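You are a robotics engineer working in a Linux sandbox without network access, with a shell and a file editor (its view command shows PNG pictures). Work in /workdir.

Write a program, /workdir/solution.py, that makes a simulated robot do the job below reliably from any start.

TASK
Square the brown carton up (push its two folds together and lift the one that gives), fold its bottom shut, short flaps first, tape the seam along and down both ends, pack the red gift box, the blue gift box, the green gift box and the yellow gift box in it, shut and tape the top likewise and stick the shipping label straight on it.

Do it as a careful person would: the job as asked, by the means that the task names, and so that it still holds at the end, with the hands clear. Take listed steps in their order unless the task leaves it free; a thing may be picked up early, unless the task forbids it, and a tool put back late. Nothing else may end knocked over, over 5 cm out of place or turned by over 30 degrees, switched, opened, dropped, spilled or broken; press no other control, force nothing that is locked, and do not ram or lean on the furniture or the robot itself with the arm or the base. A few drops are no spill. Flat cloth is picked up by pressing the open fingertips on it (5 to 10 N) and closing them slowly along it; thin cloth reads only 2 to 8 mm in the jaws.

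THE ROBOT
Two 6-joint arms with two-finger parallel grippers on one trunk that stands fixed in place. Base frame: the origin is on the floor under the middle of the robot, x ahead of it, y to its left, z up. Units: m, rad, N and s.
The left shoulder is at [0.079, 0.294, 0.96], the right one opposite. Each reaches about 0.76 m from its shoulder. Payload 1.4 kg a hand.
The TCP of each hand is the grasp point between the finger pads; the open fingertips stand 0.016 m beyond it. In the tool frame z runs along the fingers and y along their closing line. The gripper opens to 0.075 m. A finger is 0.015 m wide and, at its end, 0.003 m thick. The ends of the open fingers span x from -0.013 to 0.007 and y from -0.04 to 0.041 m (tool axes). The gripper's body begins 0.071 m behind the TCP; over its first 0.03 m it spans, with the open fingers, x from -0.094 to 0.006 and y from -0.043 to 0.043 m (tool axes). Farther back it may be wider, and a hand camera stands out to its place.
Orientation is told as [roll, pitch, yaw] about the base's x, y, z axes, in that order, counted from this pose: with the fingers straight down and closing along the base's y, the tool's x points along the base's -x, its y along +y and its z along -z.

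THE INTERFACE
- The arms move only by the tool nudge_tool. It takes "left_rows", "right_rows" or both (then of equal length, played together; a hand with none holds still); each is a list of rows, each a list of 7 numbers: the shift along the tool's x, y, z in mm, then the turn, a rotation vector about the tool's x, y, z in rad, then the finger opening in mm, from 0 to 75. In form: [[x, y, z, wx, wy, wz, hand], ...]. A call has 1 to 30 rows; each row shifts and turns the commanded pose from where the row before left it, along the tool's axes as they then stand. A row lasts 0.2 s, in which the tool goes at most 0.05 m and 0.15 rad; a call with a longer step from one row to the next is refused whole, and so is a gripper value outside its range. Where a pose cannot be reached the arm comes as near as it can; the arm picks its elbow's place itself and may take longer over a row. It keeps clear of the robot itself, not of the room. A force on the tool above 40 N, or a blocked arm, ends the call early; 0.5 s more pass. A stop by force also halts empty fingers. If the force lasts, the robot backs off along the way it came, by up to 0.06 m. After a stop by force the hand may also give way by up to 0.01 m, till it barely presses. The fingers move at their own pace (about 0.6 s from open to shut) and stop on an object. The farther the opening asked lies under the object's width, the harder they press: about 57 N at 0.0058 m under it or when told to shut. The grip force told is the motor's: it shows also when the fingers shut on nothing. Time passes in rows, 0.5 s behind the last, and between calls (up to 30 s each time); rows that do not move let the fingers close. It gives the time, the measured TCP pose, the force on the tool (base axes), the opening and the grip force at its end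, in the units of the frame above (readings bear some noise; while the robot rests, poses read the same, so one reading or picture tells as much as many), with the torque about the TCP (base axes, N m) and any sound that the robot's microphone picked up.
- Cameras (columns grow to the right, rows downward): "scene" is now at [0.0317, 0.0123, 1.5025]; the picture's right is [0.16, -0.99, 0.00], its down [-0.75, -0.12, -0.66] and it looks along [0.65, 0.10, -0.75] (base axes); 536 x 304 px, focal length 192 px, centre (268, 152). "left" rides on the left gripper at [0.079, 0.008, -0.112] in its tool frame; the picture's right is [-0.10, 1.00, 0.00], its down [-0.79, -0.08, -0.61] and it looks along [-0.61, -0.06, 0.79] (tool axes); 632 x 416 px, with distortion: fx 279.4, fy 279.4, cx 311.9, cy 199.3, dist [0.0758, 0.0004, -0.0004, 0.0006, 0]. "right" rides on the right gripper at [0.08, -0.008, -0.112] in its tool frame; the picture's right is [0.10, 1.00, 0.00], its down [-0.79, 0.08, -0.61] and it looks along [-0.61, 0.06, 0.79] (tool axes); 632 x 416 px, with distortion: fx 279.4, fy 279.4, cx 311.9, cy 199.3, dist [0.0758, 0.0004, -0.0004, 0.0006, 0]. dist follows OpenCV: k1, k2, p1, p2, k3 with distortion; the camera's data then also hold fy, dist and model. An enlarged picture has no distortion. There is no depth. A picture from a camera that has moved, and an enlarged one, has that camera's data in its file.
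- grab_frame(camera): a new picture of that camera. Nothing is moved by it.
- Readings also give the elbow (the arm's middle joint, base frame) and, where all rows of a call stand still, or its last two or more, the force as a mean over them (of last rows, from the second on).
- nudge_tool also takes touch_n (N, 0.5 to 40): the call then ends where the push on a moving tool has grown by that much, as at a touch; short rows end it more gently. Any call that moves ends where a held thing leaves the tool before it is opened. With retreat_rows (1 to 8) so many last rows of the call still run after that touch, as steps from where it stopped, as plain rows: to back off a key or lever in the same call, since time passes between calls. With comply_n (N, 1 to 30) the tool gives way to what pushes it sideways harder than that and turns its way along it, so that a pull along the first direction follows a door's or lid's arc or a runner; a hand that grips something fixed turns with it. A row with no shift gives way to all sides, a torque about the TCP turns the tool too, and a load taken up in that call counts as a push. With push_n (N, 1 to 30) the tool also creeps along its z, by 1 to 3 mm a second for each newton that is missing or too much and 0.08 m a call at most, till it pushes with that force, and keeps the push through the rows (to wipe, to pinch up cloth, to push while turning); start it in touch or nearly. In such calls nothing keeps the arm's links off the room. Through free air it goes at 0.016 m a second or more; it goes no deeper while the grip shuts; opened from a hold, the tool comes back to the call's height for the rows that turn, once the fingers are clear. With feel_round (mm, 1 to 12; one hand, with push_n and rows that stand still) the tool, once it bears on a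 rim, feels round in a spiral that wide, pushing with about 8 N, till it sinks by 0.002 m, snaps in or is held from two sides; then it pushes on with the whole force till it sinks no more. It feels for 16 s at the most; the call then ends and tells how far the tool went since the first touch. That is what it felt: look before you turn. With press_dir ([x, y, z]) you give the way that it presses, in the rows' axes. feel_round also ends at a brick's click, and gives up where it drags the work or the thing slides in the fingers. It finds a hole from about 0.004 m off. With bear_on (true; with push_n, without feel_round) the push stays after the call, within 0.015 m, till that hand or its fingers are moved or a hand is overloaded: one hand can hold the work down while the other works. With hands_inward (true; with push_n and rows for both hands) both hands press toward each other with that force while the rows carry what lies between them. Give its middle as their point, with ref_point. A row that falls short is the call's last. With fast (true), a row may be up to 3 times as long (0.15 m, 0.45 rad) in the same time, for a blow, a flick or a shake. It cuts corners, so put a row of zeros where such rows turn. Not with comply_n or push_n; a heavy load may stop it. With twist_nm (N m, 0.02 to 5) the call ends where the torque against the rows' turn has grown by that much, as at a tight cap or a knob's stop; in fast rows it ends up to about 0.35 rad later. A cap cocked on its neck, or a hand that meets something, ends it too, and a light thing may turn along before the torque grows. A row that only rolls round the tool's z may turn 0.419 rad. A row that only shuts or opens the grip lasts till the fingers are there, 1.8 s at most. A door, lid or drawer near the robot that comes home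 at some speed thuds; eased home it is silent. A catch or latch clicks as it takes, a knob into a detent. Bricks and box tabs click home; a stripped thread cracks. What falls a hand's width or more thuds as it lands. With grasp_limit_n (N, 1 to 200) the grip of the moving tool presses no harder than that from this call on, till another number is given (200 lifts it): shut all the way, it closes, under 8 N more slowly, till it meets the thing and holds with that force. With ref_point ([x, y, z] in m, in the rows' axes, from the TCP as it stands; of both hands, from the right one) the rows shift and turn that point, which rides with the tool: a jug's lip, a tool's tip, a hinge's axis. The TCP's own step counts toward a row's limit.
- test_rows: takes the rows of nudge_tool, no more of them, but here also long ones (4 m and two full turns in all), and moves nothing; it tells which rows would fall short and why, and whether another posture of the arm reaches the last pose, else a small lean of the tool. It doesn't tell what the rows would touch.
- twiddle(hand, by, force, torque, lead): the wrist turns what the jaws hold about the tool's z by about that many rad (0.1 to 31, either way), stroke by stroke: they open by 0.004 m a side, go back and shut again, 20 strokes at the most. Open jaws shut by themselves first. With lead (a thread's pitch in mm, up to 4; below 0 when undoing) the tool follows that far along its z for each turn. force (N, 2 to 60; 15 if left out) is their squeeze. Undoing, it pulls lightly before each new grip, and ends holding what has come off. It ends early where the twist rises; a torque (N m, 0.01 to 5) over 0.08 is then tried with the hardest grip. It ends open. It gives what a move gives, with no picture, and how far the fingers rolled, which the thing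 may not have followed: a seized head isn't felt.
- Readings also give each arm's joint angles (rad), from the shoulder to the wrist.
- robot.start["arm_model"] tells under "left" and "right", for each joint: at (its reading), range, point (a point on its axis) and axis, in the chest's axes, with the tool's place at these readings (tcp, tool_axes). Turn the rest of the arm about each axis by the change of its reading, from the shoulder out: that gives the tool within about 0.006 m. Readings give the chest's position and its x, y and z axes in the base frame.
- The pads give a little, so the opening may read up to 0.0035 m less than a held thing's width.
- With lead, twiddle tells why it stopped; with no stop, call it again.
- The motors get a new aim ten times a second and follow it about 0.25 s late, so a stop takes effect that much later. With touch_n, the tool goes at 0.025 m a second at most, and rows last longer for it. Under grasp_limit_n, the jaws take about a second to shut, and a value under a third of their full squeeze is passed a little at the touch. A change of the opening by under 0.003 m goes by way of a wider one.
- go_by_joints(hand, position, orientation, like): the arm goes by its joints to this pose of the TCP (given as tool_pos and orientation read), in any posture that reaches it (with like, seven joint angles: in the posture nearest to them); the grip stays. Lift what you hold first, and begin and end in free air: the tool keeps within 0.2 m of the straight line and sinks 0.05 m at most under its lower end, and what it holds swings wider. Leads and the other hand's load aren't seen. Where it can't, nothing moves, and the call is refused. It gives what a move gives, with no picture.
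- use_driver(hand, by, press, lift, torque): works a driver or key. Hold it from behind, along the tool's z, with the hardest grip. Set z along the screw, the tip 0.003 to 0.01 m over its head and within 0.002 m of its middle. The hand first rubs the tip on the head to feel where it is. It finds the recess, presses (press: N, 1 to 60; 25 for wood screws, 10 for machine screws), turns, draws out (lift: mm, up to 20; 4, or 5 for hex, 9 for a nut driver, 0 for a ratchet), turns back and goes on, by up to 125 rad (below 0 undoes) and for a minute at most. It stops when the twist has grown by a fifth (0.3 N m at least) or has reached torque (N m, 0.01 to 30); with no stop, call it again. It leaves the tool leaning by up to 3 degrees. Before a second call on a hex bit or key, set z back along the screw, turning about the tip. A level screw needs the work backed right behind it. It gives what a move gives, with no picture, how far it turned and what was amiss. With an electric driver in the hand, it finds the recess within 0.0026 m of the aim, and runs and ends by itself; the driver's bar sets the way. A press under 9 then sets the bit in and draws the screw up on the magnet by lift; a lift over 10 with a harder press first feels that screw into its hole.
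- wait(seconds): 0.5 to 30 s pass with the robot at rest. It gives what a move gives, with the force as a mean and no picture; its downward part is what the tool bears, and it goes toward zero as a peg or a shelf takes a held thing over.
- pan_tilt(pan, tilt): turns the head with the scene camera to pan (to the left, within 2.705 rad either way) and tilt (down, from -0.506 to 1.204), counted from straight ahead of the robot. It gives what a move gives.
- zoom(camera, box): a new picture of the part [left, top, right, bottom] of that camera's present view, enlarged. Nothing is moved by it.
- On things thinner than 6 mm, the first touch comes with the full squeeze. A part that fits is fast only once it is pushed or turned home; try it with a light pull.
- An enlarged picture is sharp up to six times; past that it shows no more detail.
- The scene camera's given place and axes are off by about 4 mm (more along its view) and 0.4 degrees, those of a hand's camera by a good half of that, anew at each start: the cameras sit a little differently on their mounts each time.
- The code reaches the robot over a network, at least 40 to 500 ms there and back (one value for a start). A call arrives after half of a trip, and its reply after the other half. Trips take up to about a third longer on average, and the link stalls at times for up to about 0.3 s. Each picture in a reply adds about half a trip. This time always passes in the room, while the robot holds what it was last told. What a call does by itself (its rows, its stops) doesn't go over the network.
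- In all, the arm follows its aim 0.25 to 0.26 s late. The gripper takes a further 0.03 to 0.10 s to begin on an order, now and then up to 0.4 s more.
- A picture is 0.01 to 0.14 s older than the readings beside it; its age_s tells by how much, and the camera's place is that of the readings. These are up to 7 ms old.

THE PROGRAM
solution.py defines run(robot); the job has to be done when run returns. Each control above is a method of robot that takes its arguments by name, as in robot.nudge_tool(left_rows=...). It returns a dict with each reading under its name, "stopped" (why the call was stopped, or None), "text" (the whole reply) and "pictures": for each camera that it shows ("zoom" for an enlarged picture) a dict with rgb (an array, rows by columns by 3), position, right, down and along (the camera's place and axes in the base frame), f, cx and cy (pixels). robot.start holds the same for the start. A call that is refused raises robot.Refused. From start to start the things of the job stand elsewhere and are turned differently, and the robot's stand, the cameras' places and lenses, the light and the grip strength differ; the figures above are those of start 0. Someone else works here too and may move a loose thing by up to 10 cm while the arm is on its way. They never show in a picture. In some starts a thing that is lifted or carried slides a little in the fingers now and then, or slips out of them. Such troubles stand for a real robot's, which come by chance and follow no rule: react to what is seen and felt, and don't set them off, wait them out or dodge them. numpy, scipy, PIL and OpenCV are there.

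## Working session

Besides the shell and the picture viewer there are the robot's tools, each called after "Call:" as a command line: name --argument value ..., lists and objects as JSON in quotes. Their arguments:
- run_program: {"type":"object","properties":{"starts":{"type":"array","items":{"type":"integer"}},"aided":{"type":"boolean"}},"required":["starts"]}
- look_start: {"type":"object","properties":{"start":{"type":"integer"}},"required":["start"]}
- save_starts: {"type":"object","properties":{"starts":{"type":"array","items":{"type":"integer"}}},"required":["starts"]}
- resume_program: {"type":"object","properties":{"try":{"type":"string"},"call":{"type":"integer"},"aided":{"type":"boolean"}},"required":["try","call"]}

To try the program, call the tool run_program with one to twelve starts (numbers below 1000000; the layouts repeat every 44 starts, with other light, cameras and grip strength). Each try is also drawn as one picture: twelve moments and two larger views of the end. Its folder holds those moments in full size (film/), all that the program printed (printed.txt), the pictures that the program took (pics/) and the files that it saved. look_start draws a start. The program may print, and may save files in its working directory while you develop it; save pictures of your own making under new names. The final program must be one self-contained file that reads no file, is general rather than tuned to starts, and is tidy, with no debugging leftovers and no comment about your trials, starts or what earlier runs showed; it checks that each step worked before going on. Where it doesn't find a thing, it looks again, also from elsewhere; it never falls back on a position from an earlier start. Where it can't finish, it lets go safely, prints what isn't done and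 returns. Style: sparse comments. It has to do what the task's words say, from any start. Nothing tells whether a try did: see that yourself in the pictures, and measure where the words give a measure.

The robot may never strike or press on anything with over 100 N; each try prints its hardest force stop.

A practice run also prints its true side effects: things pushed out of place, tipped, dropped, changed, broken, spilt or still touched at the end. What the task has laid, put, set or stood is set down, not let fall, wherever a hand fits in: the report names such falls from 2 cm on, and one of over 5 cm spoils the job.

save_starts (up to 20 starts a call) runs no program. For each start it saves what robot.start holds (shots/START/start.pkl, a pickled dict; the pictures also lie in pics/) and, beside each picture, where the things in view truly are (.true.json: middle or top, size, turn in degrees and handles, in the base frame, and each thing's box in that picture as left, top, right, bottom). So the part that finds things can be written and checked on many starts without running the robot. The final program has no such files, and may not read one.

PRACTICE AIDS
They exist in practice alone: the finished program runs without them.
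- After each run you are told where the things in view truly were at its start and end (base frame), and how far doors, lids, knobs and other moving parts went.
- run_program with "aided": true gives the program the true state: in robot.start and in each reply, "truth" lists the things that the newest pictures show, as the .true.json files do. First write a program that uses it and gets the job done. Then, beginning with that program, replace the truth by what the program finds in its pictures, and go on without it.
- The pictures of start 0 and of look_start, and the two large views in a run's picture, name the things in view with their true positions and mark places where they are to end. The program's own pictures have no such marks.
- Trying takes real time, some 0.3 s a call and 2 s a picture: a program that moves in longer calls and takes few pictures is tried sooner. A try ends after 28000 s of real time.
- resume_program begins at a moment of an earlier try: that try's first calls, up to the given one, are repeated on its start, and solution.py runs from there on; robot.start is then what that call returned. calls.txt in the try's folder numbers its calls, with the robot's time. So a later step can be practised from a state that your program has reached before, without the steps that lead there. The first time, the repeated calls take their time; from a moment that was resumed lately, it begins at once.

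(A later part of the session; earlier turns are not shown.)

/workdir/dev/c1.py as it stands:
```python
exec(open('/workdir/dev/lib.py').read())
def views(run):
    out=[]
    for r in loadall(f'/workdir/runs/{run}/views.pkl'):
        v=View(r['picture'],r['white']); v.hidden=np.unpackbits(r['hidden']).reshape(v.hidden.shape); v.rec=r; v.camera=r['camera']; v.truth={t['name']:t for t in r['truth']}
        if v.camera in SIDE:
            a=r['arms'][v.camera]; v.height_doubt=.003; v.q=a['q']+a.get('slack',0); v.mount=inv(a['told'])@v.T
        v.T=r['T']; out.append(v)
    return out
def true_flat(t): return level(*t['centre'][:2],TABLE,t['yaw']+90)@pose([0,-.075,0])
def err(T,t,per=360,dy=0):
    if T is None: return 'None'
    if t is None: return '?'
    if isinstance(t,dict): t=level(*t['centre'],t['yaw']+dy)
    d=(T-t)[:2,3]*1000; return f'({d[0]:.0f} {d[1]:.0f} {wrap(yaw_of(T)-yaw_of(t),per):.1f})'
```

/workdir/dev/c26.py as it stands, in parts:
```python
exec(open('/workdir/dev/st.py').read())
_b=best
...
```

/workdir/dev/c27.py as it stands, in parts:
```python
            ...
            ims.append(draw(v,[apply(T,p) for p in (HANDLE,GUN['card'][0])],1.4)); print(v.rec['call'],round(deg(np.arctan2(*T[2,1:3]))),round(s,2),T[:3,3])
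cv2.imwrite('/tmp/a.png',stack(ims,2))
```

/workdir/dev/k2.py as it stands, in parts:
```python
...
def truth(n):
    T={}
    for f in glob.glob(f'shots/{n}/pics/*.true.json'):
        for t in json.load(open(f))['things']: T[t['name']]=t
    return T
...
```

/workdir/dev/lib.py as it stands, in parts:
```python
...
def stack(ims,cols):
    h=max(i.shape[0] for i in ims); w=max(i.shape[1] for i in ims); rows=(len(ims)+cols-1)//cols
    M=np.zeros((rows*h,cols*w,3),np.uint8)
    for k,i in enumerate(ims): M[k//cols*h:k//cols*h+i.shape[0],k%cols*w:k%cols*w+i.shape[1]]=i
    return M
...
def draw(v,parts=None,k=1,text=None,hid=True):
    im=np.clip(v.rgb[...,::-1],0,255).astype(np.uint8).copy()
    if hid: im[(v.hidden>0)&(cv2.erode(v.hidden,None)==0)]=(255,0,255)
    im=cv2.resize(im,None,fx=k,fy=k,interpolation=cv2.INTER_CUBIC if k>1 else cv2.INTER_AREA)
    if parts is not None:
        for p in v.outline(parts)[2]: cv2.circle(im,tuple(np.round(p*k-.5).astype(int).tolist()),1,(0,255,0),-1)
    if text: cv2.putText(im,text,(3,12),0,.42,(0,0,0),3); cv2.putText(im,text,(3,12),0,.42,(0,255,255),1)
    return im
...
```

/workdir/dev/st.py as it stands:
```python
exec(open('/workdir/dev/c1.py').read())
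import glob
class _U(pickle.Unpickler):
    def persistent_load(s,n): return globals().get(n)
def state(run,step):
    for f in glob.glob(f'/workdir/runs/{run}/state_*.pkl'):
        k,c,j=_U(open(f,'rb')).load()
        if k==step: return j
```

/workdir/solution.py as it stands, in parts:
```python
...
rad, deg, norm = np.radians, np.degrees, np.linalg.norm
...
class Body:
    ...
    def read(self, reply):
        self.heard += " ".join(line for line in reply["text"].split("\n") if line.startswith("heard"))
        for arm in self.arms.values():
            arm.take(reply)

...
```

Call:
run_program --starts '[85,93,95,97,99,101,103,104,105,110,114,118]' --aided true

```text
start 85: the program ran to its end; ended at 1202 s after 574 calls; force stops 0; side effects: none; picture: runs/072_start85/film.png
truly, at the start (base frame, m): brown carton middle [0.448, 0.123, 0.742], turned -58.0 degrees; red gift box middle [0.609, 0.358, 0.756], turned -95.0 degrees; brown carton inside top [0.414, 0.102, 0.818], turned -58.0 degrees; blue gift box middle [0.451, 0.372, 0.756], turned 172.0 degrees; green gift box middle [0.34, 0.33, 0.756], turned -30.0 degrees; yellow gift box middle [0.485, 0.53, 0.756], turned -180.0 degrees; shipping label middle [0.664, -0.173, 0.815], turned -67.0 degrees; brown carton left bottom flap middle [0.361, 0.11, 0.748], turned to 0.0 degrees (shut 90.0, open 0.0); brown carton front bottom flap middle [0.377, 0.078, 0.742], turned to 0.0 degrees (shut 90.0, open 0.0); brown carton back bottom flap middle [0.457, -0.048, 0.751], turned to 0.0 degrees (shut 90.0, open 0.0); brown carton left wall middle [0.429, 0.153, 0.748], turned to 2.0 degrees (shut 90.0, open 0.0); brown carton back wall middle [0.528, -0.003, 0.751],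 turned to 178.0 degrees (shut 90.0, open 0.0); brown carton left top flap middle [0.496, 0.196, 0.748], turned to 0.0 degrees (shut 90.0, open 0.0); brown carton front top flap middle [0.519, 0.168, 0.742], turned to 0.0 degrees (shut 90.0, open 0.0); brown carton back top flap middle [0.599, 0.041, 0.751], turned to 0.0 degrees (shut 90.0, open 0.0)
truly, at the end (base frame, m): brown carton middle [0.376, 0.078, 0.787], turned 21.0 degrees; yellow gift box middle [0.424, 0.045, 0.763], turned -68.0 degrees; shipping label middle [0.414, -0.018, 0.835], turned -69.0 degrees
truly, parts that move: brown carton left bottom flap turns from 90 (shut) to 0 (open) degrees: 0 at the start, 0 to 134.9 on the way, 89.7 at the end; brown carton front bottom flap turns from 90 (shut) to 0 (open) degrees: 0 at the start, -0.1 to 90.3 on the way, 90 at the end; brown carton back bottom flap turns from 90 (shut) to 0 (open) degrees: 0 at the start, 0 to 90.3 on the way, 90 at the end; brown carton left wall turns from 90 (shut) to 0 (open) degrees: 2 at the start, 2 to 135 on the way, 88.1 at the end; brown carton back wall turns from 90 (shut) to 0 (open) degrees: 178 at the start, 45 to 178 on the way, 91.9 at the end; brown carton left top flap turns from 90 (shut) to 0 (open) degrees: 0 at the start, -1.8 to 119.3 on the way, 89.9 at the end; brown carton front top flap turns from 90 (shut) to 0 (open) degrees: 0 at the start, -3 to 90.3 on the way, 90.2 at the end; brown carton back top flap turns from 90 (shut) to 0 (open) degrees: 0 at the start, -1.7 to 90.3 on the way, 90.2 at the end

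start 93: the program ran to its end; ended at 1366 s after 611 calls; force stops 0; side effects: none; picture: runs/072_start93/film.png
truly, at the start (base frame, m): brown carton middle [0.389, 0.022, 0.742], turned -85.0 degrees; red gift box middle [0.498, 0.183, 0.756], turned 2.0 degrees; brown carton inside top [0.349, 0.019, 0.818], turned -85.0 degrees; blue gift box middle [0.66, 0.092, 0.756], turned -35.0 degrees; green gift box middle [0.607, 0.224, 0.756], turned -79.0 degrees; yellow gift box middle [0.428, 0.386, 0.756], turned 111.0 degrees; shipping label middle [0.634, -0.301, 0.815], turned -62.0 degrees; brown carton front bottom flap middle [0.305, 0.015, 0.742], turned to 0.0 degrees (shut 90.0, open 0.0); brown carton back bottom flap middle [0.319, -0.135, 0.751], turned to 0.0 degrees (shut 90.0, open 0.0); brown carton left bottom flap middle [0.306, 0.05, 0.748], turned to 0.0 degrees (shut 90.0, open 0.0); brown carton back wall middle [0.403, -0.127, 0.751], turned to 178.0 degrees (shut 90.0, open 0.0); brown carton left wall middle [0.386, 0.057, 0.748], turned to 2.0 degrees (shut 90.0, open 0.0); brown carton left top flap middle [0.465, 0.064, 0.748], turned to 0.0 degrees (shut 90.0, open 0.0); brown carton front top flap middle [0.472, 0.03, 0.742], turned to 0.0 degrees (shut 90.0, open 0.0); brown carton back top flap middle [0.486, -0.119, 0.751], turned to 0.0 degrees (shut 90.0, open 0.0)
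truly, at the end (base frame, m): brown carton middle [0.375, 0.078, 0.787], turned 20.0 degrees; yellow gift box middle [0.414, 0.043, 0.762], turned -68.0 degrees; shipping label middle [0.407, -0.021, 0.835], turned -70.0 degrees
truly, parts that move: brown carton front bottom flap turns from 90 (shut) to 0 (open) degrees: 0 at the start, -1.5 to 90.3 on the way, 90 at the end; brown carton back bottom flap turns from 90 (shut) to 0 (open) degrees: 0 at the start, -1.5 to 90.3 on the way, 90 at the end; brown carton left bottom flap turns from 90 (shut) to 0 (open) degrees: 0 at the start, 0 to 138.7 on the way, 89.7 at the end; brown carton back wall turns from 90 (shut) to 0 (open) degrees: 178 at the start, 45 to 178 on the way, 91.1 at the end; brown carton left wall turns from 90 (shut) to 0 (open) degrees: 2 at the start, 2 to 135 on the way, 88.9 at the end; brown carton left top flap turns from 90 (shut) to 0 (open) degrees: 0 at the start, -1.7 to 118.9 on the way, 89.9 at the end; brown carton front top flap turns from 90 (shut) to 0 (open) degrees: 0 at the start, -4.2 to 90.4 on the way, 90.2 at the end; brown carton back top flap turns from 90 (shut) to 0 (open) degrees: 0 at the start, -1.5 to 90.3 on the way, 90.2 at the end

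start 95: the program ran to its end; ended at 1158 s after 595 calls; force stops 0; side effects: none; picture: runs/072_start95/film.png
truly, at the start (base frame, m): brown carton middle [0.519, 0.055, 0.742], turned -85.0 degrees; red gift box middle [0.336, 0.184, 0.756], turned -10.0 degrees; brown carton inside top [0.48, 0.052, 0.818], turned -85.0 degrees; blue gift box middle [0.485, 0.228, 0.756], turned 105.0 degrees; green gift box middle [0.333, 0.368, 0.756], turned 75.0 degrees; yellow gift box middle [0.601, 0.262, 0.756], turned 77.0 degrees; shipping label middle [0.703, -0.235, 0.815], turned -119.0 degrees; brown carton back bottom flap middle [0.449, -0.102, 0.751], turned to 0.0 degrees (shut 90.0, open 0.0); brown carton front bottom flap middle [0.436, 0.048, 0.742], turned to 0.0 degrees (shut 90.0, open 0.0); brown carton left bottom flap middle [0.437, 0.083, 0.748], turned to 0.0 degrees (shut 90.0, open 0.0); brown carton right bottom flap middle [0.456, -0.136, 0.744], turned to -0.0 degrees (shut 90.0, open 0.0); brown carton back wall middle [0.533, -0.094, 0.751], turned to 178.0 degrees (shut 90.0, open 0.0); brown carton left wall middle [0.516, 0.09, 0.748], turned to 2.0 degrees (shut 90.0, open 0.0); brown carton back top flap middle [0.616, -0.087, 0.751], turned to 0.0 degrees (shut 90.0, open 0.0); red tape gun middle [0.417, -0.368, 0.769], turned 11.0 degrees; brown carton front top flap middle [0.603, 0.063, 0.742], turned to 0.0 degrees (shut 90.0, open 0.0)
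truly, at the end (base frame, m): brown carton middle [0.382, 0.067, 0.787], turned 21.0 degrees; yellow gift box middle [0.427, 0.035, 0.763], turned -68.0 degrees; shipping label middle [0.419, -0.03, 0.836], turned -69.0 degrees; red tape gun middle [0.416, -0.368, 0.769], turned 10.0 degrees
truly, parts that move: brown carton back bottom flap turns from 90 (shut) to 0 (open) degrees: 0 at the start, 0 to 90.3 on the way, 90 at the end; brown carton front bottom flap turns from 90 (shut) to 0 (open) degrees: 0 at the start, 0 to 90.3 on the way, 90 at the end; brown carton left bottom flap turns from 90 (shut) to 0 (open) degrees: 0 at the start, 0 to 135.4 on the way, 89.7 at the end; brown carton right bottom flap turns from 90 (shut) to 0 (open) degrees: -0 at the start, -0 to 134.5 on the way, 89.7 at the end; brown carton back wall turns from 90 (shut) to 0 (open) degrees: 178 at the start, 45 to 178 on the way, 90.4 at the end; brown carton left wall turns from 90 (shut) to 0 (open) degrees: 2 at the start, 2 to 135 on the way, 89.6 at the end; brown carton back top flap turns from 90 (shut) to 0 (open) degrees: 0 at the start, -1.4 to 90.3 on the way, 89.8 at the end; brown carton front top flap turns from 90 (shut) to 0 (open) degrees: 0 at the start, -2.2 to 89.3 on the way, 89.3 at the end

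start 97: the program ran to its end; ended at 1263 s after 618 calls; force stops 0; side effects: none; picture: runs/072_start97/film.png
truly, at the start (base frame, m): brown carton middle [0.483, -0.001, 0.742], turned -87.0 degrees; red gift box middle [0.443, 0.246, 0.756], turned -106.0 degrees; brown carton inside top [0.444, -0.003, 0.818], turned -87.0 degrees; blue gift box middle [0.365, 0.346, 0.756], turned -105.0 degrees; green gift box middle [0.62, 0.217, 0.756], turned -6.0 degrees; yellow gift box middle [0.533, 0.431, 0.756], turned 75.0 degrees; shipping label middle [0.68, -0.32, 0.815], turned -90.0 degrees; brown carton front bottom flap middle [0.4, -0.005, 0.742], turned to 0.0 degrees (shut 90.0, open 0.0); brown carton back bottom flap middle [0.407, -0.155, 0.751], turned to 0.0 degrees (shut 90.0, open 0.0); brown carton left bottom flap middle [0.402, 0.03, 0.748], turned to 0.0 degrees (shut 90.0, open 0.0); brown carton left wall middle [0.482, 0.034, 0.748], turned to 2.0 degrees (shut 90.0, open 0.0); brown carton back wall middle [0.491, -0.151, 0.751], turned to 178.0 degrees (shut 90.0, open 0.0); brown carton left top flap middle [0.561, 0.038, 0.748], turned to 0.0 degrees (shut 90.0, open 0.0); brown carton front top flap middle [0.567, 0.003, 0.742], turned to 0.0 degrees (shut 90.0, open 0.0); brown carton back top flap middle [0.574, -0.147, 0.751], turned to 0.0 degrees (shut 90.0, open 0.0)
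truly, at the end (base frame, m): brown carton middle [0.374, 0.076, 0.787], turned 20.0 degrees; yellow gift box middle [0.418, 0.044, 0.762], turned -68.0 degrees; shipping label middle [0.41, -0.02, 0.835], turned -70.0 degrees; red tape gun middle [0.48, -0.432, 0.769], turned 10.0 degrees
truly, parts that move: brown carton front bottom flap turns from 90 (shut) to 0 (open) degrees: 0 at the start, 0 to 90.3 on the way, 90 at the end; brown carton back bottom flap turns from 90 (shut) to 0 (open) degrees: 0 at the start, 0 to 90.3 on the way, 90 at the end; brown carton left bottom flap turns from 90 (shut) to 0 (open) degrees: 0 at the start, 0 to 131.9 on the way, 89.7 at the end; brown carton left wall turns from 90 (shut) to 0 (open) degrees: 2 at the start, 2 to 135 on the way, 87.9 at the end; brown carton back wall turns from 90 (shut) to 0 (open) degrees: 178 at the start, 45 to 178 on the way, 92.1 at the end; brown carton left top flap turns from 90 (shut) to 0 (open) degrees: 0 at the start, -2.3 to 119.5 on the way, 89.9 at the end; brown carton front top flap turns from 90 (shut) to 0 (open) degrees: 0 at the start, -2.1 to 90.3 on the way, 90.2 at the end; brown carton back top flap turns from 90 (shut) to 0 (open) degrees: 0 at the start, -1.4 to 90.3 on the way, 90.2 at the end

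start 99: the program ran to its end; ended at 1488 s after 723 calls; force stops 0; side effects: none; picture: runs/072_start99/film.png
truly, at the start (base frame, m): brown carton middle [0.419, 0.139, 0.742], turned -79.0 degrees; red gift box middle [0.342, 0.477, 0.756], turned 157.0 degrees; blue gift box middle [0.198, 0.501, 0.756], turned 155.0 degrees; green gift box middle [0.359, 0.362, 0.756], turned 118.0 degrees; yellow gift box middle [0.518, 0.314, 0.756], turned 89.0 degrees; shipping label middle [0.555, -0.182, 0.815], turned -108.0 degrees; brown carton back bottom flap middle [0.365, -0.024, 0.751], turned to 0.0 degrees (shut 90.0, open 0.0); brown carton front bottom flap middle [0.337, 0.124, 0.742], turned to 0.0 degrees (shut 90.0, open 0.0); brown carton left bottom flap middle [0.334, 0.159, 0.748], turned to 0.0 degrees (shut 90.0, open 0.0); brown carton back wall middle [0.447, -0.008, 0.751], turned to 178.0 degrees (shut 90.0, open 0.0); brown carton left wall middle [0.413, 0.174, 0.748], turned to 2.0 degrees (shut 90.0, open 0.0); brown carton back top flap middle [0.53, 0.008, 0.751], turned to 0.0 degrees (shut 90.0, open 0.0); brown carton front top flap middle [0.502, 0.155, 0.742], turned to 0.0 degrees (shut 90.0, open 0.0); brown carton left top flap middle [0.491, 0.189, 0.748], turned to 0.0 degrees (shut 90.0, open 0.0); label feeder middle [0.58, -0.19, 0.777], turned -108.0 degrees
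truly, at the end (base frame, m): brown carton middle [0.35, 0.138, 0.787], turned 21.0 degrees; yellow gift box middle [0.394, 0.107, 0.762], turned -67.0 degrees; shipping label middle [0.39, 0.043, 0.835], turned -68.0 degrees; red tape gun middle [0.345, -0.354, 0.769], turned 0.0 degrees; brown carton front top flap middle [0.363, 0.102, 0.833], turned to 90.2 degrees (shut 90.0, open 0.0)
truly, parts that move: brown carton back bottom flap turns from 90 (shut) to 0 (open) degrees: 0 at the start, 0 to 90.3 on the way, 90 at the end; brown carton front bottom flap turns from 90 (shut) to 0 (open) degrees: 0 at the start, -0.1 to 90.3 on the way, 90 at the end; brown carton left bottom flap turns from 90 (shut) to 0 (open) degrees: 0 at the start, 0 to 135.2 on the way, 89.7 at the end; brown carton back wall turns from 90 (shut) to 0 (open) degrees: 178 at the start, 45 to 178 on the way, 91.8 at the end; brown carton left wall turns from 90 (shut) to 0 (open) degrees: 2 at the start, 2 to 135 on the way, 88.2 at the end; brown carton back top flap turns from 90 (shut) to 0 (open) degrees: 0 at the start, -1.4 to 90.3 on the way, 90.2 at the end; brown carton front top flap turns from 90 (shut) to 0 (open) degrees: 0 at the start, -2.2 to 90.3 on the way, 90.2 at the end; brown carton left top flap turns from 90 (shut) to 0 (open) degrees: 0 at the start, -1.9 to 120 on the way, 89.9 at the end

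start 101: the program ran to its end; ended at 1226 s after 615 calls; force stops 0; side effects: none; picture: runs/072_start101/film.png
truly, at the start (base frame, m): brown carton middle [0.322, -0.05, 0.742], turned -84.0 degrees; red gift box middle [0.496, -0.046, 0.756], turned 135.0 degrees; brown carton inside top [0.282, -0.054, 0.818], turned -84.0 degrees; blue gift box middle [0.363, 0.355, 0.756], turned -177.0 degrees; green gift box middle [0.253, 0.146, 0.756], turned -178.0 degrees; yellow gift box middle [0.399, 0.222, 0.756], turned -74.0 degrees; shipping label middle [0.633, -0.345, 0.815], turned -125.0 degrees; red tape gun middle [0.357, -0.455, 0.769], turned 28.0 degrees; brown carton left top flap middle [0.398, -0.007, 0.748], turned to 0.0 degrees (shut 90.0, open 0.0); brown carton left wall middle [0.318, -0.015, 0.748], turned to 2.0 degrees (shut 90.0, open 0.0); brown carton left bottom flap middle [0.239, -0.023, 0.748], turned to 0.0 degrees (shut 90.0, open 0.0); brown carton front top flap middle [0.405, -0.041, 0.742], turned to 0.0 degrees (shut 90.0, open 0.0); brown carton right bottom flap middle [0.261, -0.242, 0.744], turned to -0.0 degrees (shut 90.0, open 0.0); brown carton front bottom flap middle [0.238, -0.058, 0.742], turned to 0.0 degrees (shut 90.0, open 0.0); brown carton right wall middle [0.34, -0.234, 0.744], turned to 2.0 degrees (shut 90.0, open 0.0); brown carton back bottom flap middle [0.253, -0.207, 0.751], turned to 0.0 degrees (shut 90.0, open 0.0)
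truly, at the end (base frame, m): brown carton middle [0.369, 0.073, 0.787], turned 22.0 degrees; red gift box middle [0.353, -0.059, 0.763], turned -75.0 degrees; yellow gift box middle [0.412, 0.044, 0.762], turned 113.0 degrees; shipping label middle [0.41, -0.023, 0.835], turned -68.0 degrees; red tape gun middle [0.363, -0.446, 0.769], turned 28.0 degrees
truly, parts that move: brown carton left top flap turns from 90 (shut) to 0 (open) degrees: 0 at the start, -0.8 to 118.3 on the way, 89.9 at the end; brown carton left wall turns from 90 (shut) to 0 (open) degrees: 2 at the start, 2 to 135 on the way, 89.4 at the end; brown carton left bottom flap turns from 90 (shut) to 0 (open) degrees: 0 at the start, 0 to 134.1 on the way, 89.7 at the end; brown carton front top flap turns from 90 (shut) to 0 (open) degrees: 0 at the start, -2.3 to 90.3 on the way, 90.2 at the end; brown carton right bottom flap turns from 90 (shut) to 0 (open) degrees: -0 at the start, -0 to 128.8 on the way, 89.7 at the end; brown carton front bottom flap turns from 90 (shut) to 0 (open) degrees: 0 at the start, 0 to 90.3 on the way, 90 at the end; brown carton right wall turns from 90 (shut) to 0 (open) degrees: 2 at the start, 2 to 93.6 on the way, 89.4 at the end; brown carton back bottom flap turns from 90 (shut) to 0 (open) degrees: 0 at the start, 0 to 90.3 on the way, 90 at the end

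start 103: the program ran to its end; ended at 1210 s after 608 calls; force stops 0; side effects: none; picture: runs/072_start103/film.png
truly, at the start (base frame, m): brown carton middle [0.43, -0.125, 0.742], turned -87.0 degrees; red gift box middle [0.334, 0.204, 0.756], turned -107.0 degrees; brown carton inside top [0.391, -0.127, 0.818], turned -87.0 degrees; blue gift box middle [0.352, 0.327, 0.756], turned 143.0 degrees; green gift box middle [0.666, 0.028, 0.756], turned 138.0 degrees; yellow gift box middle [0.508, 0.363, 0.756], turned 138.0 degrees; shipping label middle [0.68, -0.37, 0.815], turned -90.0 degrees; brown carton front bottom flap middle [0.347, -0.129, 0.742], turned to 0.0 degrees (shut 90.0, open 0.0); brown carton left bottom flap middle [0.348, -0.094, 0.748], turned to 0.0 degrees (shut 90.0, open 0.0); brown carton left wall middle [0.428, -0.089, 0.748], turned to 2.0 degrees (shut 90.0, open 0.0); brown carton back bottom flap middle [0.355, -0.279, 0.751], turned to 0.0 degrees (shut 90.0, open 0.0); brown carton back wall middle [0.439, -0.274, 0.751], turned to 178.0 degrees (shut 90.0, open 0.0); brown carton left top flap middle [0.508, -0.085, 0.748], turned to 0.0 degrees (shut 90.0, open 0.0); brown carton front top flap middle [0.514, -0.12, 0.742], turned to 0.0 degrees (shut 90.0, open 0.0); brown carton back top flap middle [0.523, -0.269, 0.751], turned to 0.0 degrees (shut 90.0, open 0.0); red tape gun middle [0.484, -0.481, 0.769], turned 10.0 degrees
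truly, at the end (base frame, m): brown carton middle [0.376, 0.075, 0.787], turned 21.0 degrees; yellow gift box middle [0.415, 0.04, 0.762], turned -68.0 degrees; shipping label middle [0.414, -0.023, 0.835], turned -70.0 degrees
truly, parts that move: brown carton front bottom flap turns from 90 (shut) to 0 (open) degrees: 0 at the start, 0 to 90.3 on the way, 90 at the end; brown carton left bottom flap turns from 90 (shut) to 0 (open) degrees: 0 at the start, 0 to 132.4 on the way, 89.7 at the end; brown carton left wall turns from 90 (shut) to 0 (open) degrees: 2 at the start, 2 to 135 on the way, 88.7 at the end; brown carton back bottom flap turns from 90 (shut) to 0 (open) degrees: 0 at the start, 0 to 90.3 on the way, 90 at the end; brown carton back wall turns from 90 (shut) to 0 (open) degrees: 178 at the start, 45 to 178 on the way, 91.3 at the end; brown carton left top flap turns from 90 (shut) to 0 (open) degrees: 0 at the start, -2.5 to 121.5 on the way, 89.9 at the end; brown carton front top flap turns from 90 (shut) to 0 (open) degrees: 0 at the start, -2.8 to 90.3 on the way, 90.2 at the end; brown carton back top flap turns from 90 (shut) to 0 (open) degrees: 0 at the start, -1.5 to 90.3 on the way, 90.2 at the end

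start 104: the program ran to its end; ended at 808 s after 402 calls; force stops 0; side effects: none; picture: runs/072_start104/film.png
truly, at the start (base frame, m): brown carton middle [0.374, 0.057, 0.742], turned -14.0 degrees; red gift box middle [0.616, 0.304, 0.756], turned -86.0 degrees; brown carton inside top [0.364, 0.019, 0.818], turned -14.0 degrees; blue gift box middle [0.339, 0.305, 0.756], turned 81.0 degrees; green gift box middle [0.501, 0.222, 0.756], turned -14.0 degrees; yellow gift box middle [0.52, 0.392, 0.756], turned 78.0 degrees; shipping label middle [0.717, -0.185, 0.815], turned -100.0 degrees; brown carton left bottom flap middle [0.32, -0.011, 0.748], turned to 0.0 degrees (shut 90.0, open 0.0); brown carton front bottom flap middle [0.353, -0.024, 0.742], turned to 0.0 degrees (shut 90.0, open 0.0); brown carton left wall middle [0.34, 0.066, 0.748], turned to 2.0 degrees (shut 90.0, open 0.0); brown carton left top flap middle [0.36, 0.144, 0.748], turned to 0.0 degrees (shut 90.0, open 0.0); brown carton front top flap middle [0.395, 0.139, 0.742], turned to 0.0 degrees (shut 90.0, open 0.0); brown carton back bottom flap middle [0.499, -0.061, 0.751], turned to 0.0 degrees (shut 90.0, open 0.0); brown carton back wall middle [0.519, 0.02, 0.751], turned to 178.0 degrees (shut 90.0, open 0.0); brown carton back top flap middle [0.54, 0.101, 0.751], turned to 0.0 degrees (shut 90.0, open 0.0); red tape gun middle [0.493, -0.259, 0.769], turned 25.0 degrees
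truly, at the end (base frame, m): brown carton middle [0.36, 0.064, 0.861], turned -174.0 degrees; red gift box middle [0.616, 0.304, 0.756], turned -86.0 degrees; brown carton inside top [0.369, -0.013, 0.901], turned -174.0 degrees; blue gift box middle [0.304, 0.506, 0.756], turned 89.0 degrees; green gift box middle [0.306, 0.405, 0.756], turned -91.0 degrees; yellow gift box middle [0.484, 0.451, 0.756], turned 69.0 degrees; shipping label middle [0.717, -0.185, 0.815], turned -100.0 degrees; brown carton back bottom flap middle [0.374, -0.059, 0.93], turned to 53.0 degrees (shut 90.0, open 0.0); brown carton front bottom flap middle [0.364, 0.033, 0.93], turned to 52.6 degrees (shut 90.0, open 0.0); brown carton back wall middle [0.377, -0.089, 0.861], turned to 90.1 degrees (shut 90.0, open 0.0); brown carton right bottom flap middle [0.295, -0.021, 0.905], turned to 87.2 degrees (shut 90.0, open 0.0)
truly, parts that move: brown carton left bottom flap turns from 90 (shut) to 0 (open) degrees: 0 at the start, 0 to 136.1 on the way, 90 at the end; brown carton front bottom flap turns from 90 (shut) to 0 (open) degrees: 0 at the start, -1.5 to 89.6 on the way, 52.6 at the end; brown carton left wall turns from 90 (shut) to 0 (open) degrees: 2 at the start, 2 to 135 on the way, 87.6 at the end; brown carton left top flap turns from 90 (shut) to 0 (open) degrees: 0 at the start, 0 to 0.4 on the way, 0.2 at the end; brown carton front top flap turns from 90 (shut) to 0 (open) degrees: 0 at the start, 0 to 4.3 on the way, 1.8 at the end; brown carton back bottom flap turns from 90 (shut) to 0 (open) degrees: 0 at the start, -1.5 to 90.3 on the way, 53 at the end; brown carton back wall turns from 90 (shut) to 0 (open) degrees: 178 at the start, 45 to 178 on the way,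 90.1 at the end; brown carton back top flap turns from 90 (shut) to 0 (open) degrees: 0 at the start, -2.1 to 2.5 on the way, 0.2 at the end
Could not tape the bottom: the tape gun is not to be seen.
Could not tape the bottom: the tape gun is not to be seen.
Could not tape the bottom: the tape gun is not to be seen.
GAVE UP at 7

start 105: the program ran to its end; ended at 1524 s after 640 calls; force stops 0; side effects: none; picture: runs/072_start105/film.png
truly, at the start (base frame, m): brown carton middle [0.419, -0.135, 0.742], turned -70.0 degrees; red gift box middle [0.566, 0.156, 0.756], turned -67.0 degrees; brown carton inside top [0.382, -0.148, 0.818], turned -70.0 degrees; blue gift box middle [0.446, 0.224, 0.756], turned 6.0 degrees; green gift box middle [0.331, 0.236, 0.756], turned -166.0 degrees; yellow gift box middle [0.432, 0.063, 0.756], turned -154.0 degrees; shipping label middle [0.645, -0.384, 0.815], turned -97.0 degrees; red tape gun middle [0.436, -0.529, 0.769], turned 2.0 degrees; brown carton right bottom flap middle [0.409, -0.336, 0.744], turned to -0.0 degrees (shut 90.0, open 0.0); brown carton back bottom flap middle [0.393, -0.304, 0.751], turned to 0.0 degrees (shut 90.0, open 0.0); brown carton back wall middle [0.472, -0.275, 0.751], turned to 178.0 degrees (shut 90.0, open 0.0); brown carton front bottom flap middle [0.341, -0.164, 0.742], turned to 0.0 degrees (shut 90.0, open 0.0); brown carton left bottom flap middle [0.332, -0.13, 0.748], turned to 0.0 degrees (shut 90.0, open 0.0)
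truly, at the end (base frame, m): brown carton middle [0.368, 0.072, 0.787], turned 21.0 degrees; brown carton inside top [0.395, 0.001, 0.748], turned 21.0 degrees; blue gift box middle [0.326, 0.009, 0.763], turned -70.0 degrees; yellow gift box middle [0.41, 0.041, 0.762], turned 112.0 degrees; shipping label middle [0.404, -0.019, 0.835], turned -68.0 degrees
truly, parts that move: brown carton right bottom flap turns from 90 (shut) to 0 (open) degrees: -0 at the start, -0 to 131.2 on the way, 89.7 at the end; brown carton back bottom flap turns from 90 (shut) to 0 (open) degrees: 0 at the start, 0 to 90.3 on the way, 90 at the end; brown carton back wall turns from 90 (shut) to 0 (open) degrees: 178 at the start, 45 to 178 on the way, 90.9 at the end; brown carton front bottom flap turns from 90 (shut) to 0 (open) degrees: 0 at the start, -1.2 to 90.3 on the way, 90 at the end; brown carton left bottom flap turns from 90 (shut) to 0 (open) degrees: 0 at the start, 0 to 136.4 on the way, 89.7 at the end; brown carton left wall turns from 90 (shut) to 0 (open) degrees: 2 at the start, 2 to 135 on the way, 89.1 at the end; brown carton left top flap turns from 90 (shut) to 0 (open) degrees: 0 at the start, -0.8 to 116.8 on the way, 89.9 at the end; brown carton front top flap turns from 90 (shut) to 0 (open) degrees: 0 at the start, -2.7 to 90.3 on the way, 90.2 at the end

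start 110: the program ran to its end; ended at 1310 s after 613 calls; force stops 0; side effects: none; picture: runs/072_start110/film.png
truly, at the start (base frame, m): brown carton middle [0.422, -0.099, 0.742], turned -72.0 degrees; red gift box middle [0.342, 0.268, 0.756], turned 60.0 degrees; brown carton inside top [0.384, -0.112, 0.818], turned -72.0 degrees; blue gift box middle [0.549, 0.268, 0.756], turned -153.0 degrees; green gift box middle [0.68, 0.008, 0.756], turned 48.0 degrees; yellow gift box middle [0.471, 0.15, 0.756], turned 5.0 degrees; shipping label middle [0.655, -0.342, 0.815], turned -94.0 degrees; red tape gun middle [0.51, -0.559, 0.769], turned 26.0 degrees; brown carton right bottom flap middle [0.403, -0.3, 0.744], turned to -0.0 degrees (shut 90.0, open 0.0); brown carton back bottom flap middle [0.389, -0.268, 0.751], turned to 0.0 degrees (shut 90.0, open 0.0); brown carton back wall middle [0.468, -0.242, 0.751], turned to 178.0 degrees (shut 90.0, open 0.0); brown carton back top flap middle [0.548, -0.216, 0.751], turned to 0.0 degrees (shut 90.0, open 0.0); label feeder middle [0.681, -0.343, 0.777], turned -94.0 degrees; brown carton front bottom flap middle [0.342, -0.126, 0.742], turned to 0.0 degrees (shut 90.0, open 0.0)
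truly, at the end (base frame, m): brown carton middle [0.367, 0.073, 0.787], turned 21.0 degrees; yellow gift box middle [0.403, 0.041, 0.762], turned -68.0 degrees; shipping label middle [0.402, -0.024, 0.835], turned -69.0 degrees
truly, parts that move: brown carton right bottom flap turns from 90 (shut) to 0 (open) degrees: -0 at the start, -0 to 132.1 on the way, 89.7 at the end; brown carton back bottom flap turns from 90 (shut) to 0 (open) degrees: 0 at the start, 0 to 90.3 on the way, 90 at the end; brown carton back wall turns from 90 (shut) to 0 (open) degrees: 178 at the start, 45 to 178 on the way, 92.6 at the end; brown carton back top flap turns from 90 (shut) to 0 (open) degrees: 0 at the start, -1.1 to 90.3 on the way, 90.3 at the end; brown carton front bottom flap turns from 90 (shut) to 0 (open) degrees: 0 at the start, -1.1 to 90.3 on the way, 90 at the end; brown carton left bottom flap turns from 90 (shut) to 0 (open) degrees: 0 at the start, 0 to 133.5 on the way, 89.7 at the end; brown carton left wall turns from 90 (shut) to 0 (open) degrees: 2 at the start, 2 to 135 on the way, 87.4 at the end; brown carton left top flap turns from 90 (shut) to 0 (open) degrees: 0 at the start, -2.6 to 120.9 on the way, 89.9 at the end

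start 114: the program ran to its end; ended at 1150 s after 595 calls; force stops 0; side effects: none; picture: runs/072_start114/film.png
truly, at the start (base frame, m): brown carton middle [0.346, 0.052, 0.742], turned -64.0 degrees; red gift box middle [0.619, 0.182, 0.756], turned 57.0 degrees; brown carton inside top [0.31, 0.035, 0.818], turned -64.0 degrees; blue gift box middle [0.361, 0.389, 0.756], turned 58.0 degrees; green gift box middle [0.626, 0.059, 0.756], turned -41.0 degrees; yellow gift box middle [0.453, 0.274, 0.756], turned 127.0 degrees; shipping label middle [0.612, -0.2, 0.815], turned -58.0 degrees; red tape gun middle [0.477, -0.424, 0.769], turned 1.0 degrees; brown carton left top flap middle [0.403, 0.118, 0.748], turned to 0.0 degrees (shut 90.0, open 0.0); brown carton left wall middle [0.331, 0.084, 0.748], turned to 2.0 degrees (shut 90.0, open 0.0); brown carton front top flap middle [0.421, 0.088, 0.742], turned to 0.0 degrees (shut 90.0, open 0.0); brown carton left bottom flap middle [0.259, 0.049, 0.748], turned to 0.0 degrees (shut 90.0, open 0.0); brown carton front bottom flap middle [0.27, 0.016, 0.742], turned to 0.0 degrees (shut 90.0, open 0.0); brown carton right bottom flap middle [0.354, -0.149, 0.744], turned to -0.0 degrees (shut 90.0, open 0.0); brown carton back bottom flap middle [0.335, -0.119, 0.751], turned to 0.0 degrees (shut 90.0, open 0.0); brown carton back top flap middle [0.486, -0.047, 0.751], turned to 0.0 degrees (shut 90.0, open 0.0)
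truly, at the end (base frame, m): brown carton middle [0.372, 0.079, 0.787], turned 21.0 degrees; yellow gift box middle [0.416, 0.05, 0.763], turned -69.0 degrees; shipping label middle [0.406, -0.018, 0.835], turned -69.0 degrees; red tape gun middle [0.472, -0.425, 0.769], turned 0.0 degrees
truly, parts that move: brown carton left top flap turns from 90 (shut) to 0 (open) degrees: 0 at the start, -1.7 to 117.8 on the way, 89.9 at the end; brown carton left wall turns from 90 (shut) to 0 (open) degrees: 2 at the start, 2 to 135 on the way, 89.4 at the end; brown carton front top flap turns from 90 (shut) to 0 (open) degrees: 0 at the start, -2.6 to 90.3 on the way, 90.2 at the end; brown carton left bottom flap turns from 90 (shut) to 0 (open) degrees: 0 at the start, 0 to 134.5 on the way, 89.7 at the end; brown carton front bottom flap turns from 90 (shut) to 0 (open) degrees: 0 at the start, -0.2 to 90.3 on the way, 90 at the end; brown carton right bottom flap turns from 90 (shut) to 0 (open) degrees: -0 at the start, -0 to 132.2 on the way, 89.7 at the end; brown carton back bottom flap turns from 90 (shut) to 0 (open) degrees: 0 at the start, 0 to 90.3 on the way, 90 at the end; brown carton back top flap turns from 90 (shut) to 0 (open) degrees: 0 at the start, -0.9 to 90.3 on the way, 90.2 at the end

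start 118: the program ran to its end; ended at 1300 s after 631 calls; force stops 0; side effects: none; picture: runs/072_start118/film.png
truly, at the start (base frame, m): brown carton middle [0.388, -0.105, 0.742], turned -63.0 degrees; red gift box middle [0.357, 0.297, 0.756], turned -164.0 degrees; brown carton inside top [0.353, -0.123, 0.818], turned -63.0 degrees; blue gift box middle [0.469, 0.162, 0.756], turned 42.0 degrees; green gift box middle [0.598, 0.034, 0.756], turned 175.0 degrees; yellow gift box middle [0.347, 0.127, 0.756], turned -52.0 degrees; shipping label middle [0.694, -0.303, 0.815], turned -114.0 degrees; brown carton left bottom flap middle [0.301, -0.11, 0.748], turned to 0.0 degrees (shut 90.0, open 0.0); brown carton front bottom flap middle [0.313, -0.143, 0.742], turned to 0.0 degrees (shut 90.0, open 0.0); brown carton left wall middle [0.372, -0.074, 0.748], turned to 2.0 degrees (shut 90.0, open 0.0); brown carton left top flap middle [0.443, -0.038, 0.748], turned to 0.0 degrees (shut 90.0, open 0.0); brown carton front top flap middle [0.463, -0.067, 0.742], turned to 0.0 degrees (shut 90.0, open 0.0); brown carton back bottom flap middle [0.381, -0.277, 0.751], turned to 0.0 degrees (shut 90.0, open 0.0); brown carton back wall middle [0.456, -0.239, 0.751], turned to 178.0 degrees (shut 90.0, open 0.0); brown carton back top flap middle [0.531, -0.201, 0.751], turned to 0.0 degrees (shut 90.0, open 0.0)
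truly, at the end (base frame, m): brown carton middle [0.366, 0.075, 0.787], turned 21.0 degrees; red gift box middle [0.353, -0.057, 0.763], turned 106.0 degrees; yellow gift box middle [0.407, 0.041, 0.762], turned 111.0 degrees; shipping label middle [0.405, -0.021, 0.835], turned -69.0 degrees; red tape gun middle [0.472, -0.424, 0.769], turned 22.0 degrees
truly, parts that move: brown carton left bottom flap turns from 90 (shut) to 0 (open) degrees: 0 at the start, 0 to 134.4 on the way, 89.7 at the end; brown carton front bottom flap turns from 90 (shut) to 0 (open) degrees: 0 at the start, -0.7 to 90.3 on the way, 90 at the end; brown carton left wall turns from 90 (shut) to 0 (open) degrees: 2 at the start, 2 to 135 on the way, 89.2 at the end; brown carton left top flap turns from 90 (shut) to 0 (open) degrees: 0 at the start, -1.9 to 117.5 on the way, 90 at the end; brown carton front top flap turns from 90 (shut) to 0 (open) degrees: 0 at the start, -2.6 to 90.3 on the way, 90.2 at the end; brown carton back bottom flap turns from 90 (shut) to 0 (open) degrees: 0 at the start, 0 to 90.3 on the way, 90 at the end; brown carton back wall turns from 90 (shut) to 0 (open) degrees: 178 at the start, 45 to 178 on the way, 90.8 at the end; brown carton back top flap turns from 90 (shut) to 0 (open) degrees: 0 at the start, -1.4 to 90.3 on the way, 90.3 at the end
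```

```bash
cd /workdir && cp solution_069.py solution.py; sed -n '/== 7/,/FAILED/p' runs/072_start104/notes.txt | sed 's/ B(.*\]//' | head -30 | cut -c1-150; cat > /tmp/t.py <<'E'
exec(open('/workdir/dev/st.py').read())
ims=[];last=None
for v in views('072_start104'):
    g=v.truth.get('red tape gun')
    if g and (last is None or norm(np.subtract(g['centre'],last))>.01): print(v.rec['call'],g['centre'],g['yaw'],g['tilt']); last=g['centre']
V=[v for v in views('072_start104') if v.camera=='scene']
S=[v for v in V if v.focal[0]<300][-2:]; Zs=[v for v in V if v.focal[0]>300 and 'red tape gun' in v.truth][-1:]
cv2.imwrite('/tmp/a.png',stack([draw(v,None,1.1) for v in S+Zs],3))
E
rm -f /tmp/a.png; python3 /tmp/t.py
```

```text
== 7 tape the bottom @251 542s
   found tape gun (566 -351 769) 15
 #253 take_gun:1667 r(529 -384 827) e(-4 -5 -2) F(2 0 0) w60
 #255 take_gun:1674 r(533 -383 795) e(-4 -4 -2) F(-2 1 -2) w60
 #256 take_gun:1675 r(533 -383 749) e(-4 -4 -2) F(-1 -1 0) w60
 #257 take_gun:1676 r(537 -383 752) e(-1 -5 1) F(1 0 -0) w60
 #258 take_gun:1676 r(536 -381 751) e(-1 -3 0) F(0 -1 0) w60
 #259 take_gun:1677 r(536 -382 751) e(-1 -3 0) F(-1 1 1) w22
 #260 take_gun:1681 r(719 -366 863) e(-2 -2 -8) F(0 -0 -6) w22
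 #262 tape_seam:1892 r(531 24 949) e(2 -8 -5) F(3 1 -2) w22
 #265 lay_gun:1704 r(725 -370 870) e(-0 -8 1) F(-3 1 -4) w22
 #266 lay_gun:1706 r(727 -369 792) e(2 -6 8) F(-1 0 -4) w22
 #267 lay_gun:1708 r(734 -369 791) e(9 -7 22) F(0 0 1) w22
 #268 lay_gun:1710 r(550 -385 770) e(10 -6 12) F(-2 0 2) w22
 #269 lay_gun:1711 r(547 -384 768) e(6 -5 9) F(-0 1 -0) w60
 #270 lay_gun:1712 r(542 -382 831) e(1 -4 1) F(0 -0 -1) w60
 #271 park:970 r(344 -362 1165) e(-1 -2 0) F(1 -0 0) w60
   found tape gun (578 -356 769) 14
   found tape gun (578 -356 769) 14
 #274 take_gun:1667 r(539 -387 827) e(-4 -3 -2) F(1 -0 -1) w60
 #276 take_gun:1674 r(545 -386 796) e(-3 -4 -0) F(-2 -1 -0) w60
 #277 take_gun:1675 r(545 -387 750) e(-4 -4 -1) F(-2 -1 1) w60
 #278 take_gun:1676 r(547 -387 751) e(-1 -4 -0) F(-0 -0 0) w60
 #279 take_gun:1676 r(548 -385 751) e(-1 -3 -0) F(1 0 0) w60
 #280 take_gun:1677 r(548 -385 751) e(-1 -2 -0) F(0 0 -0) w22
 #281 take_gun:1681 r(730 -371 866) e(-2 -2 -5) F(0 1 -6) w22
   > stopped in row 1 (right hand): the held thing left the tool; the commanded pose is now the measured one
 #285 tape_seam:1892 r(516 -427 840) e(6 2 7) F(-0 0 -1) w0
 #287 park:970 r(346 -360 1164) e(1 -0 -1) F(1 0 -1) w0
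FAILED tape the bottom Trouble('the tape gun is not to be seen') tape_seam:1890 take_gun:1662 find_gun:992 ff:2179 find:984
7 [0.493, -0.259, 0.769] 25.0 0
254 [0.57, -0.362, 0.769] 14.0 0
263 [0.489, 0.038, 1.093] 52.0 108
275 [0.582, -0.367, 0.769] 13.0 0
286 [0.598, -0.2, 0.775] -51.0 165
```

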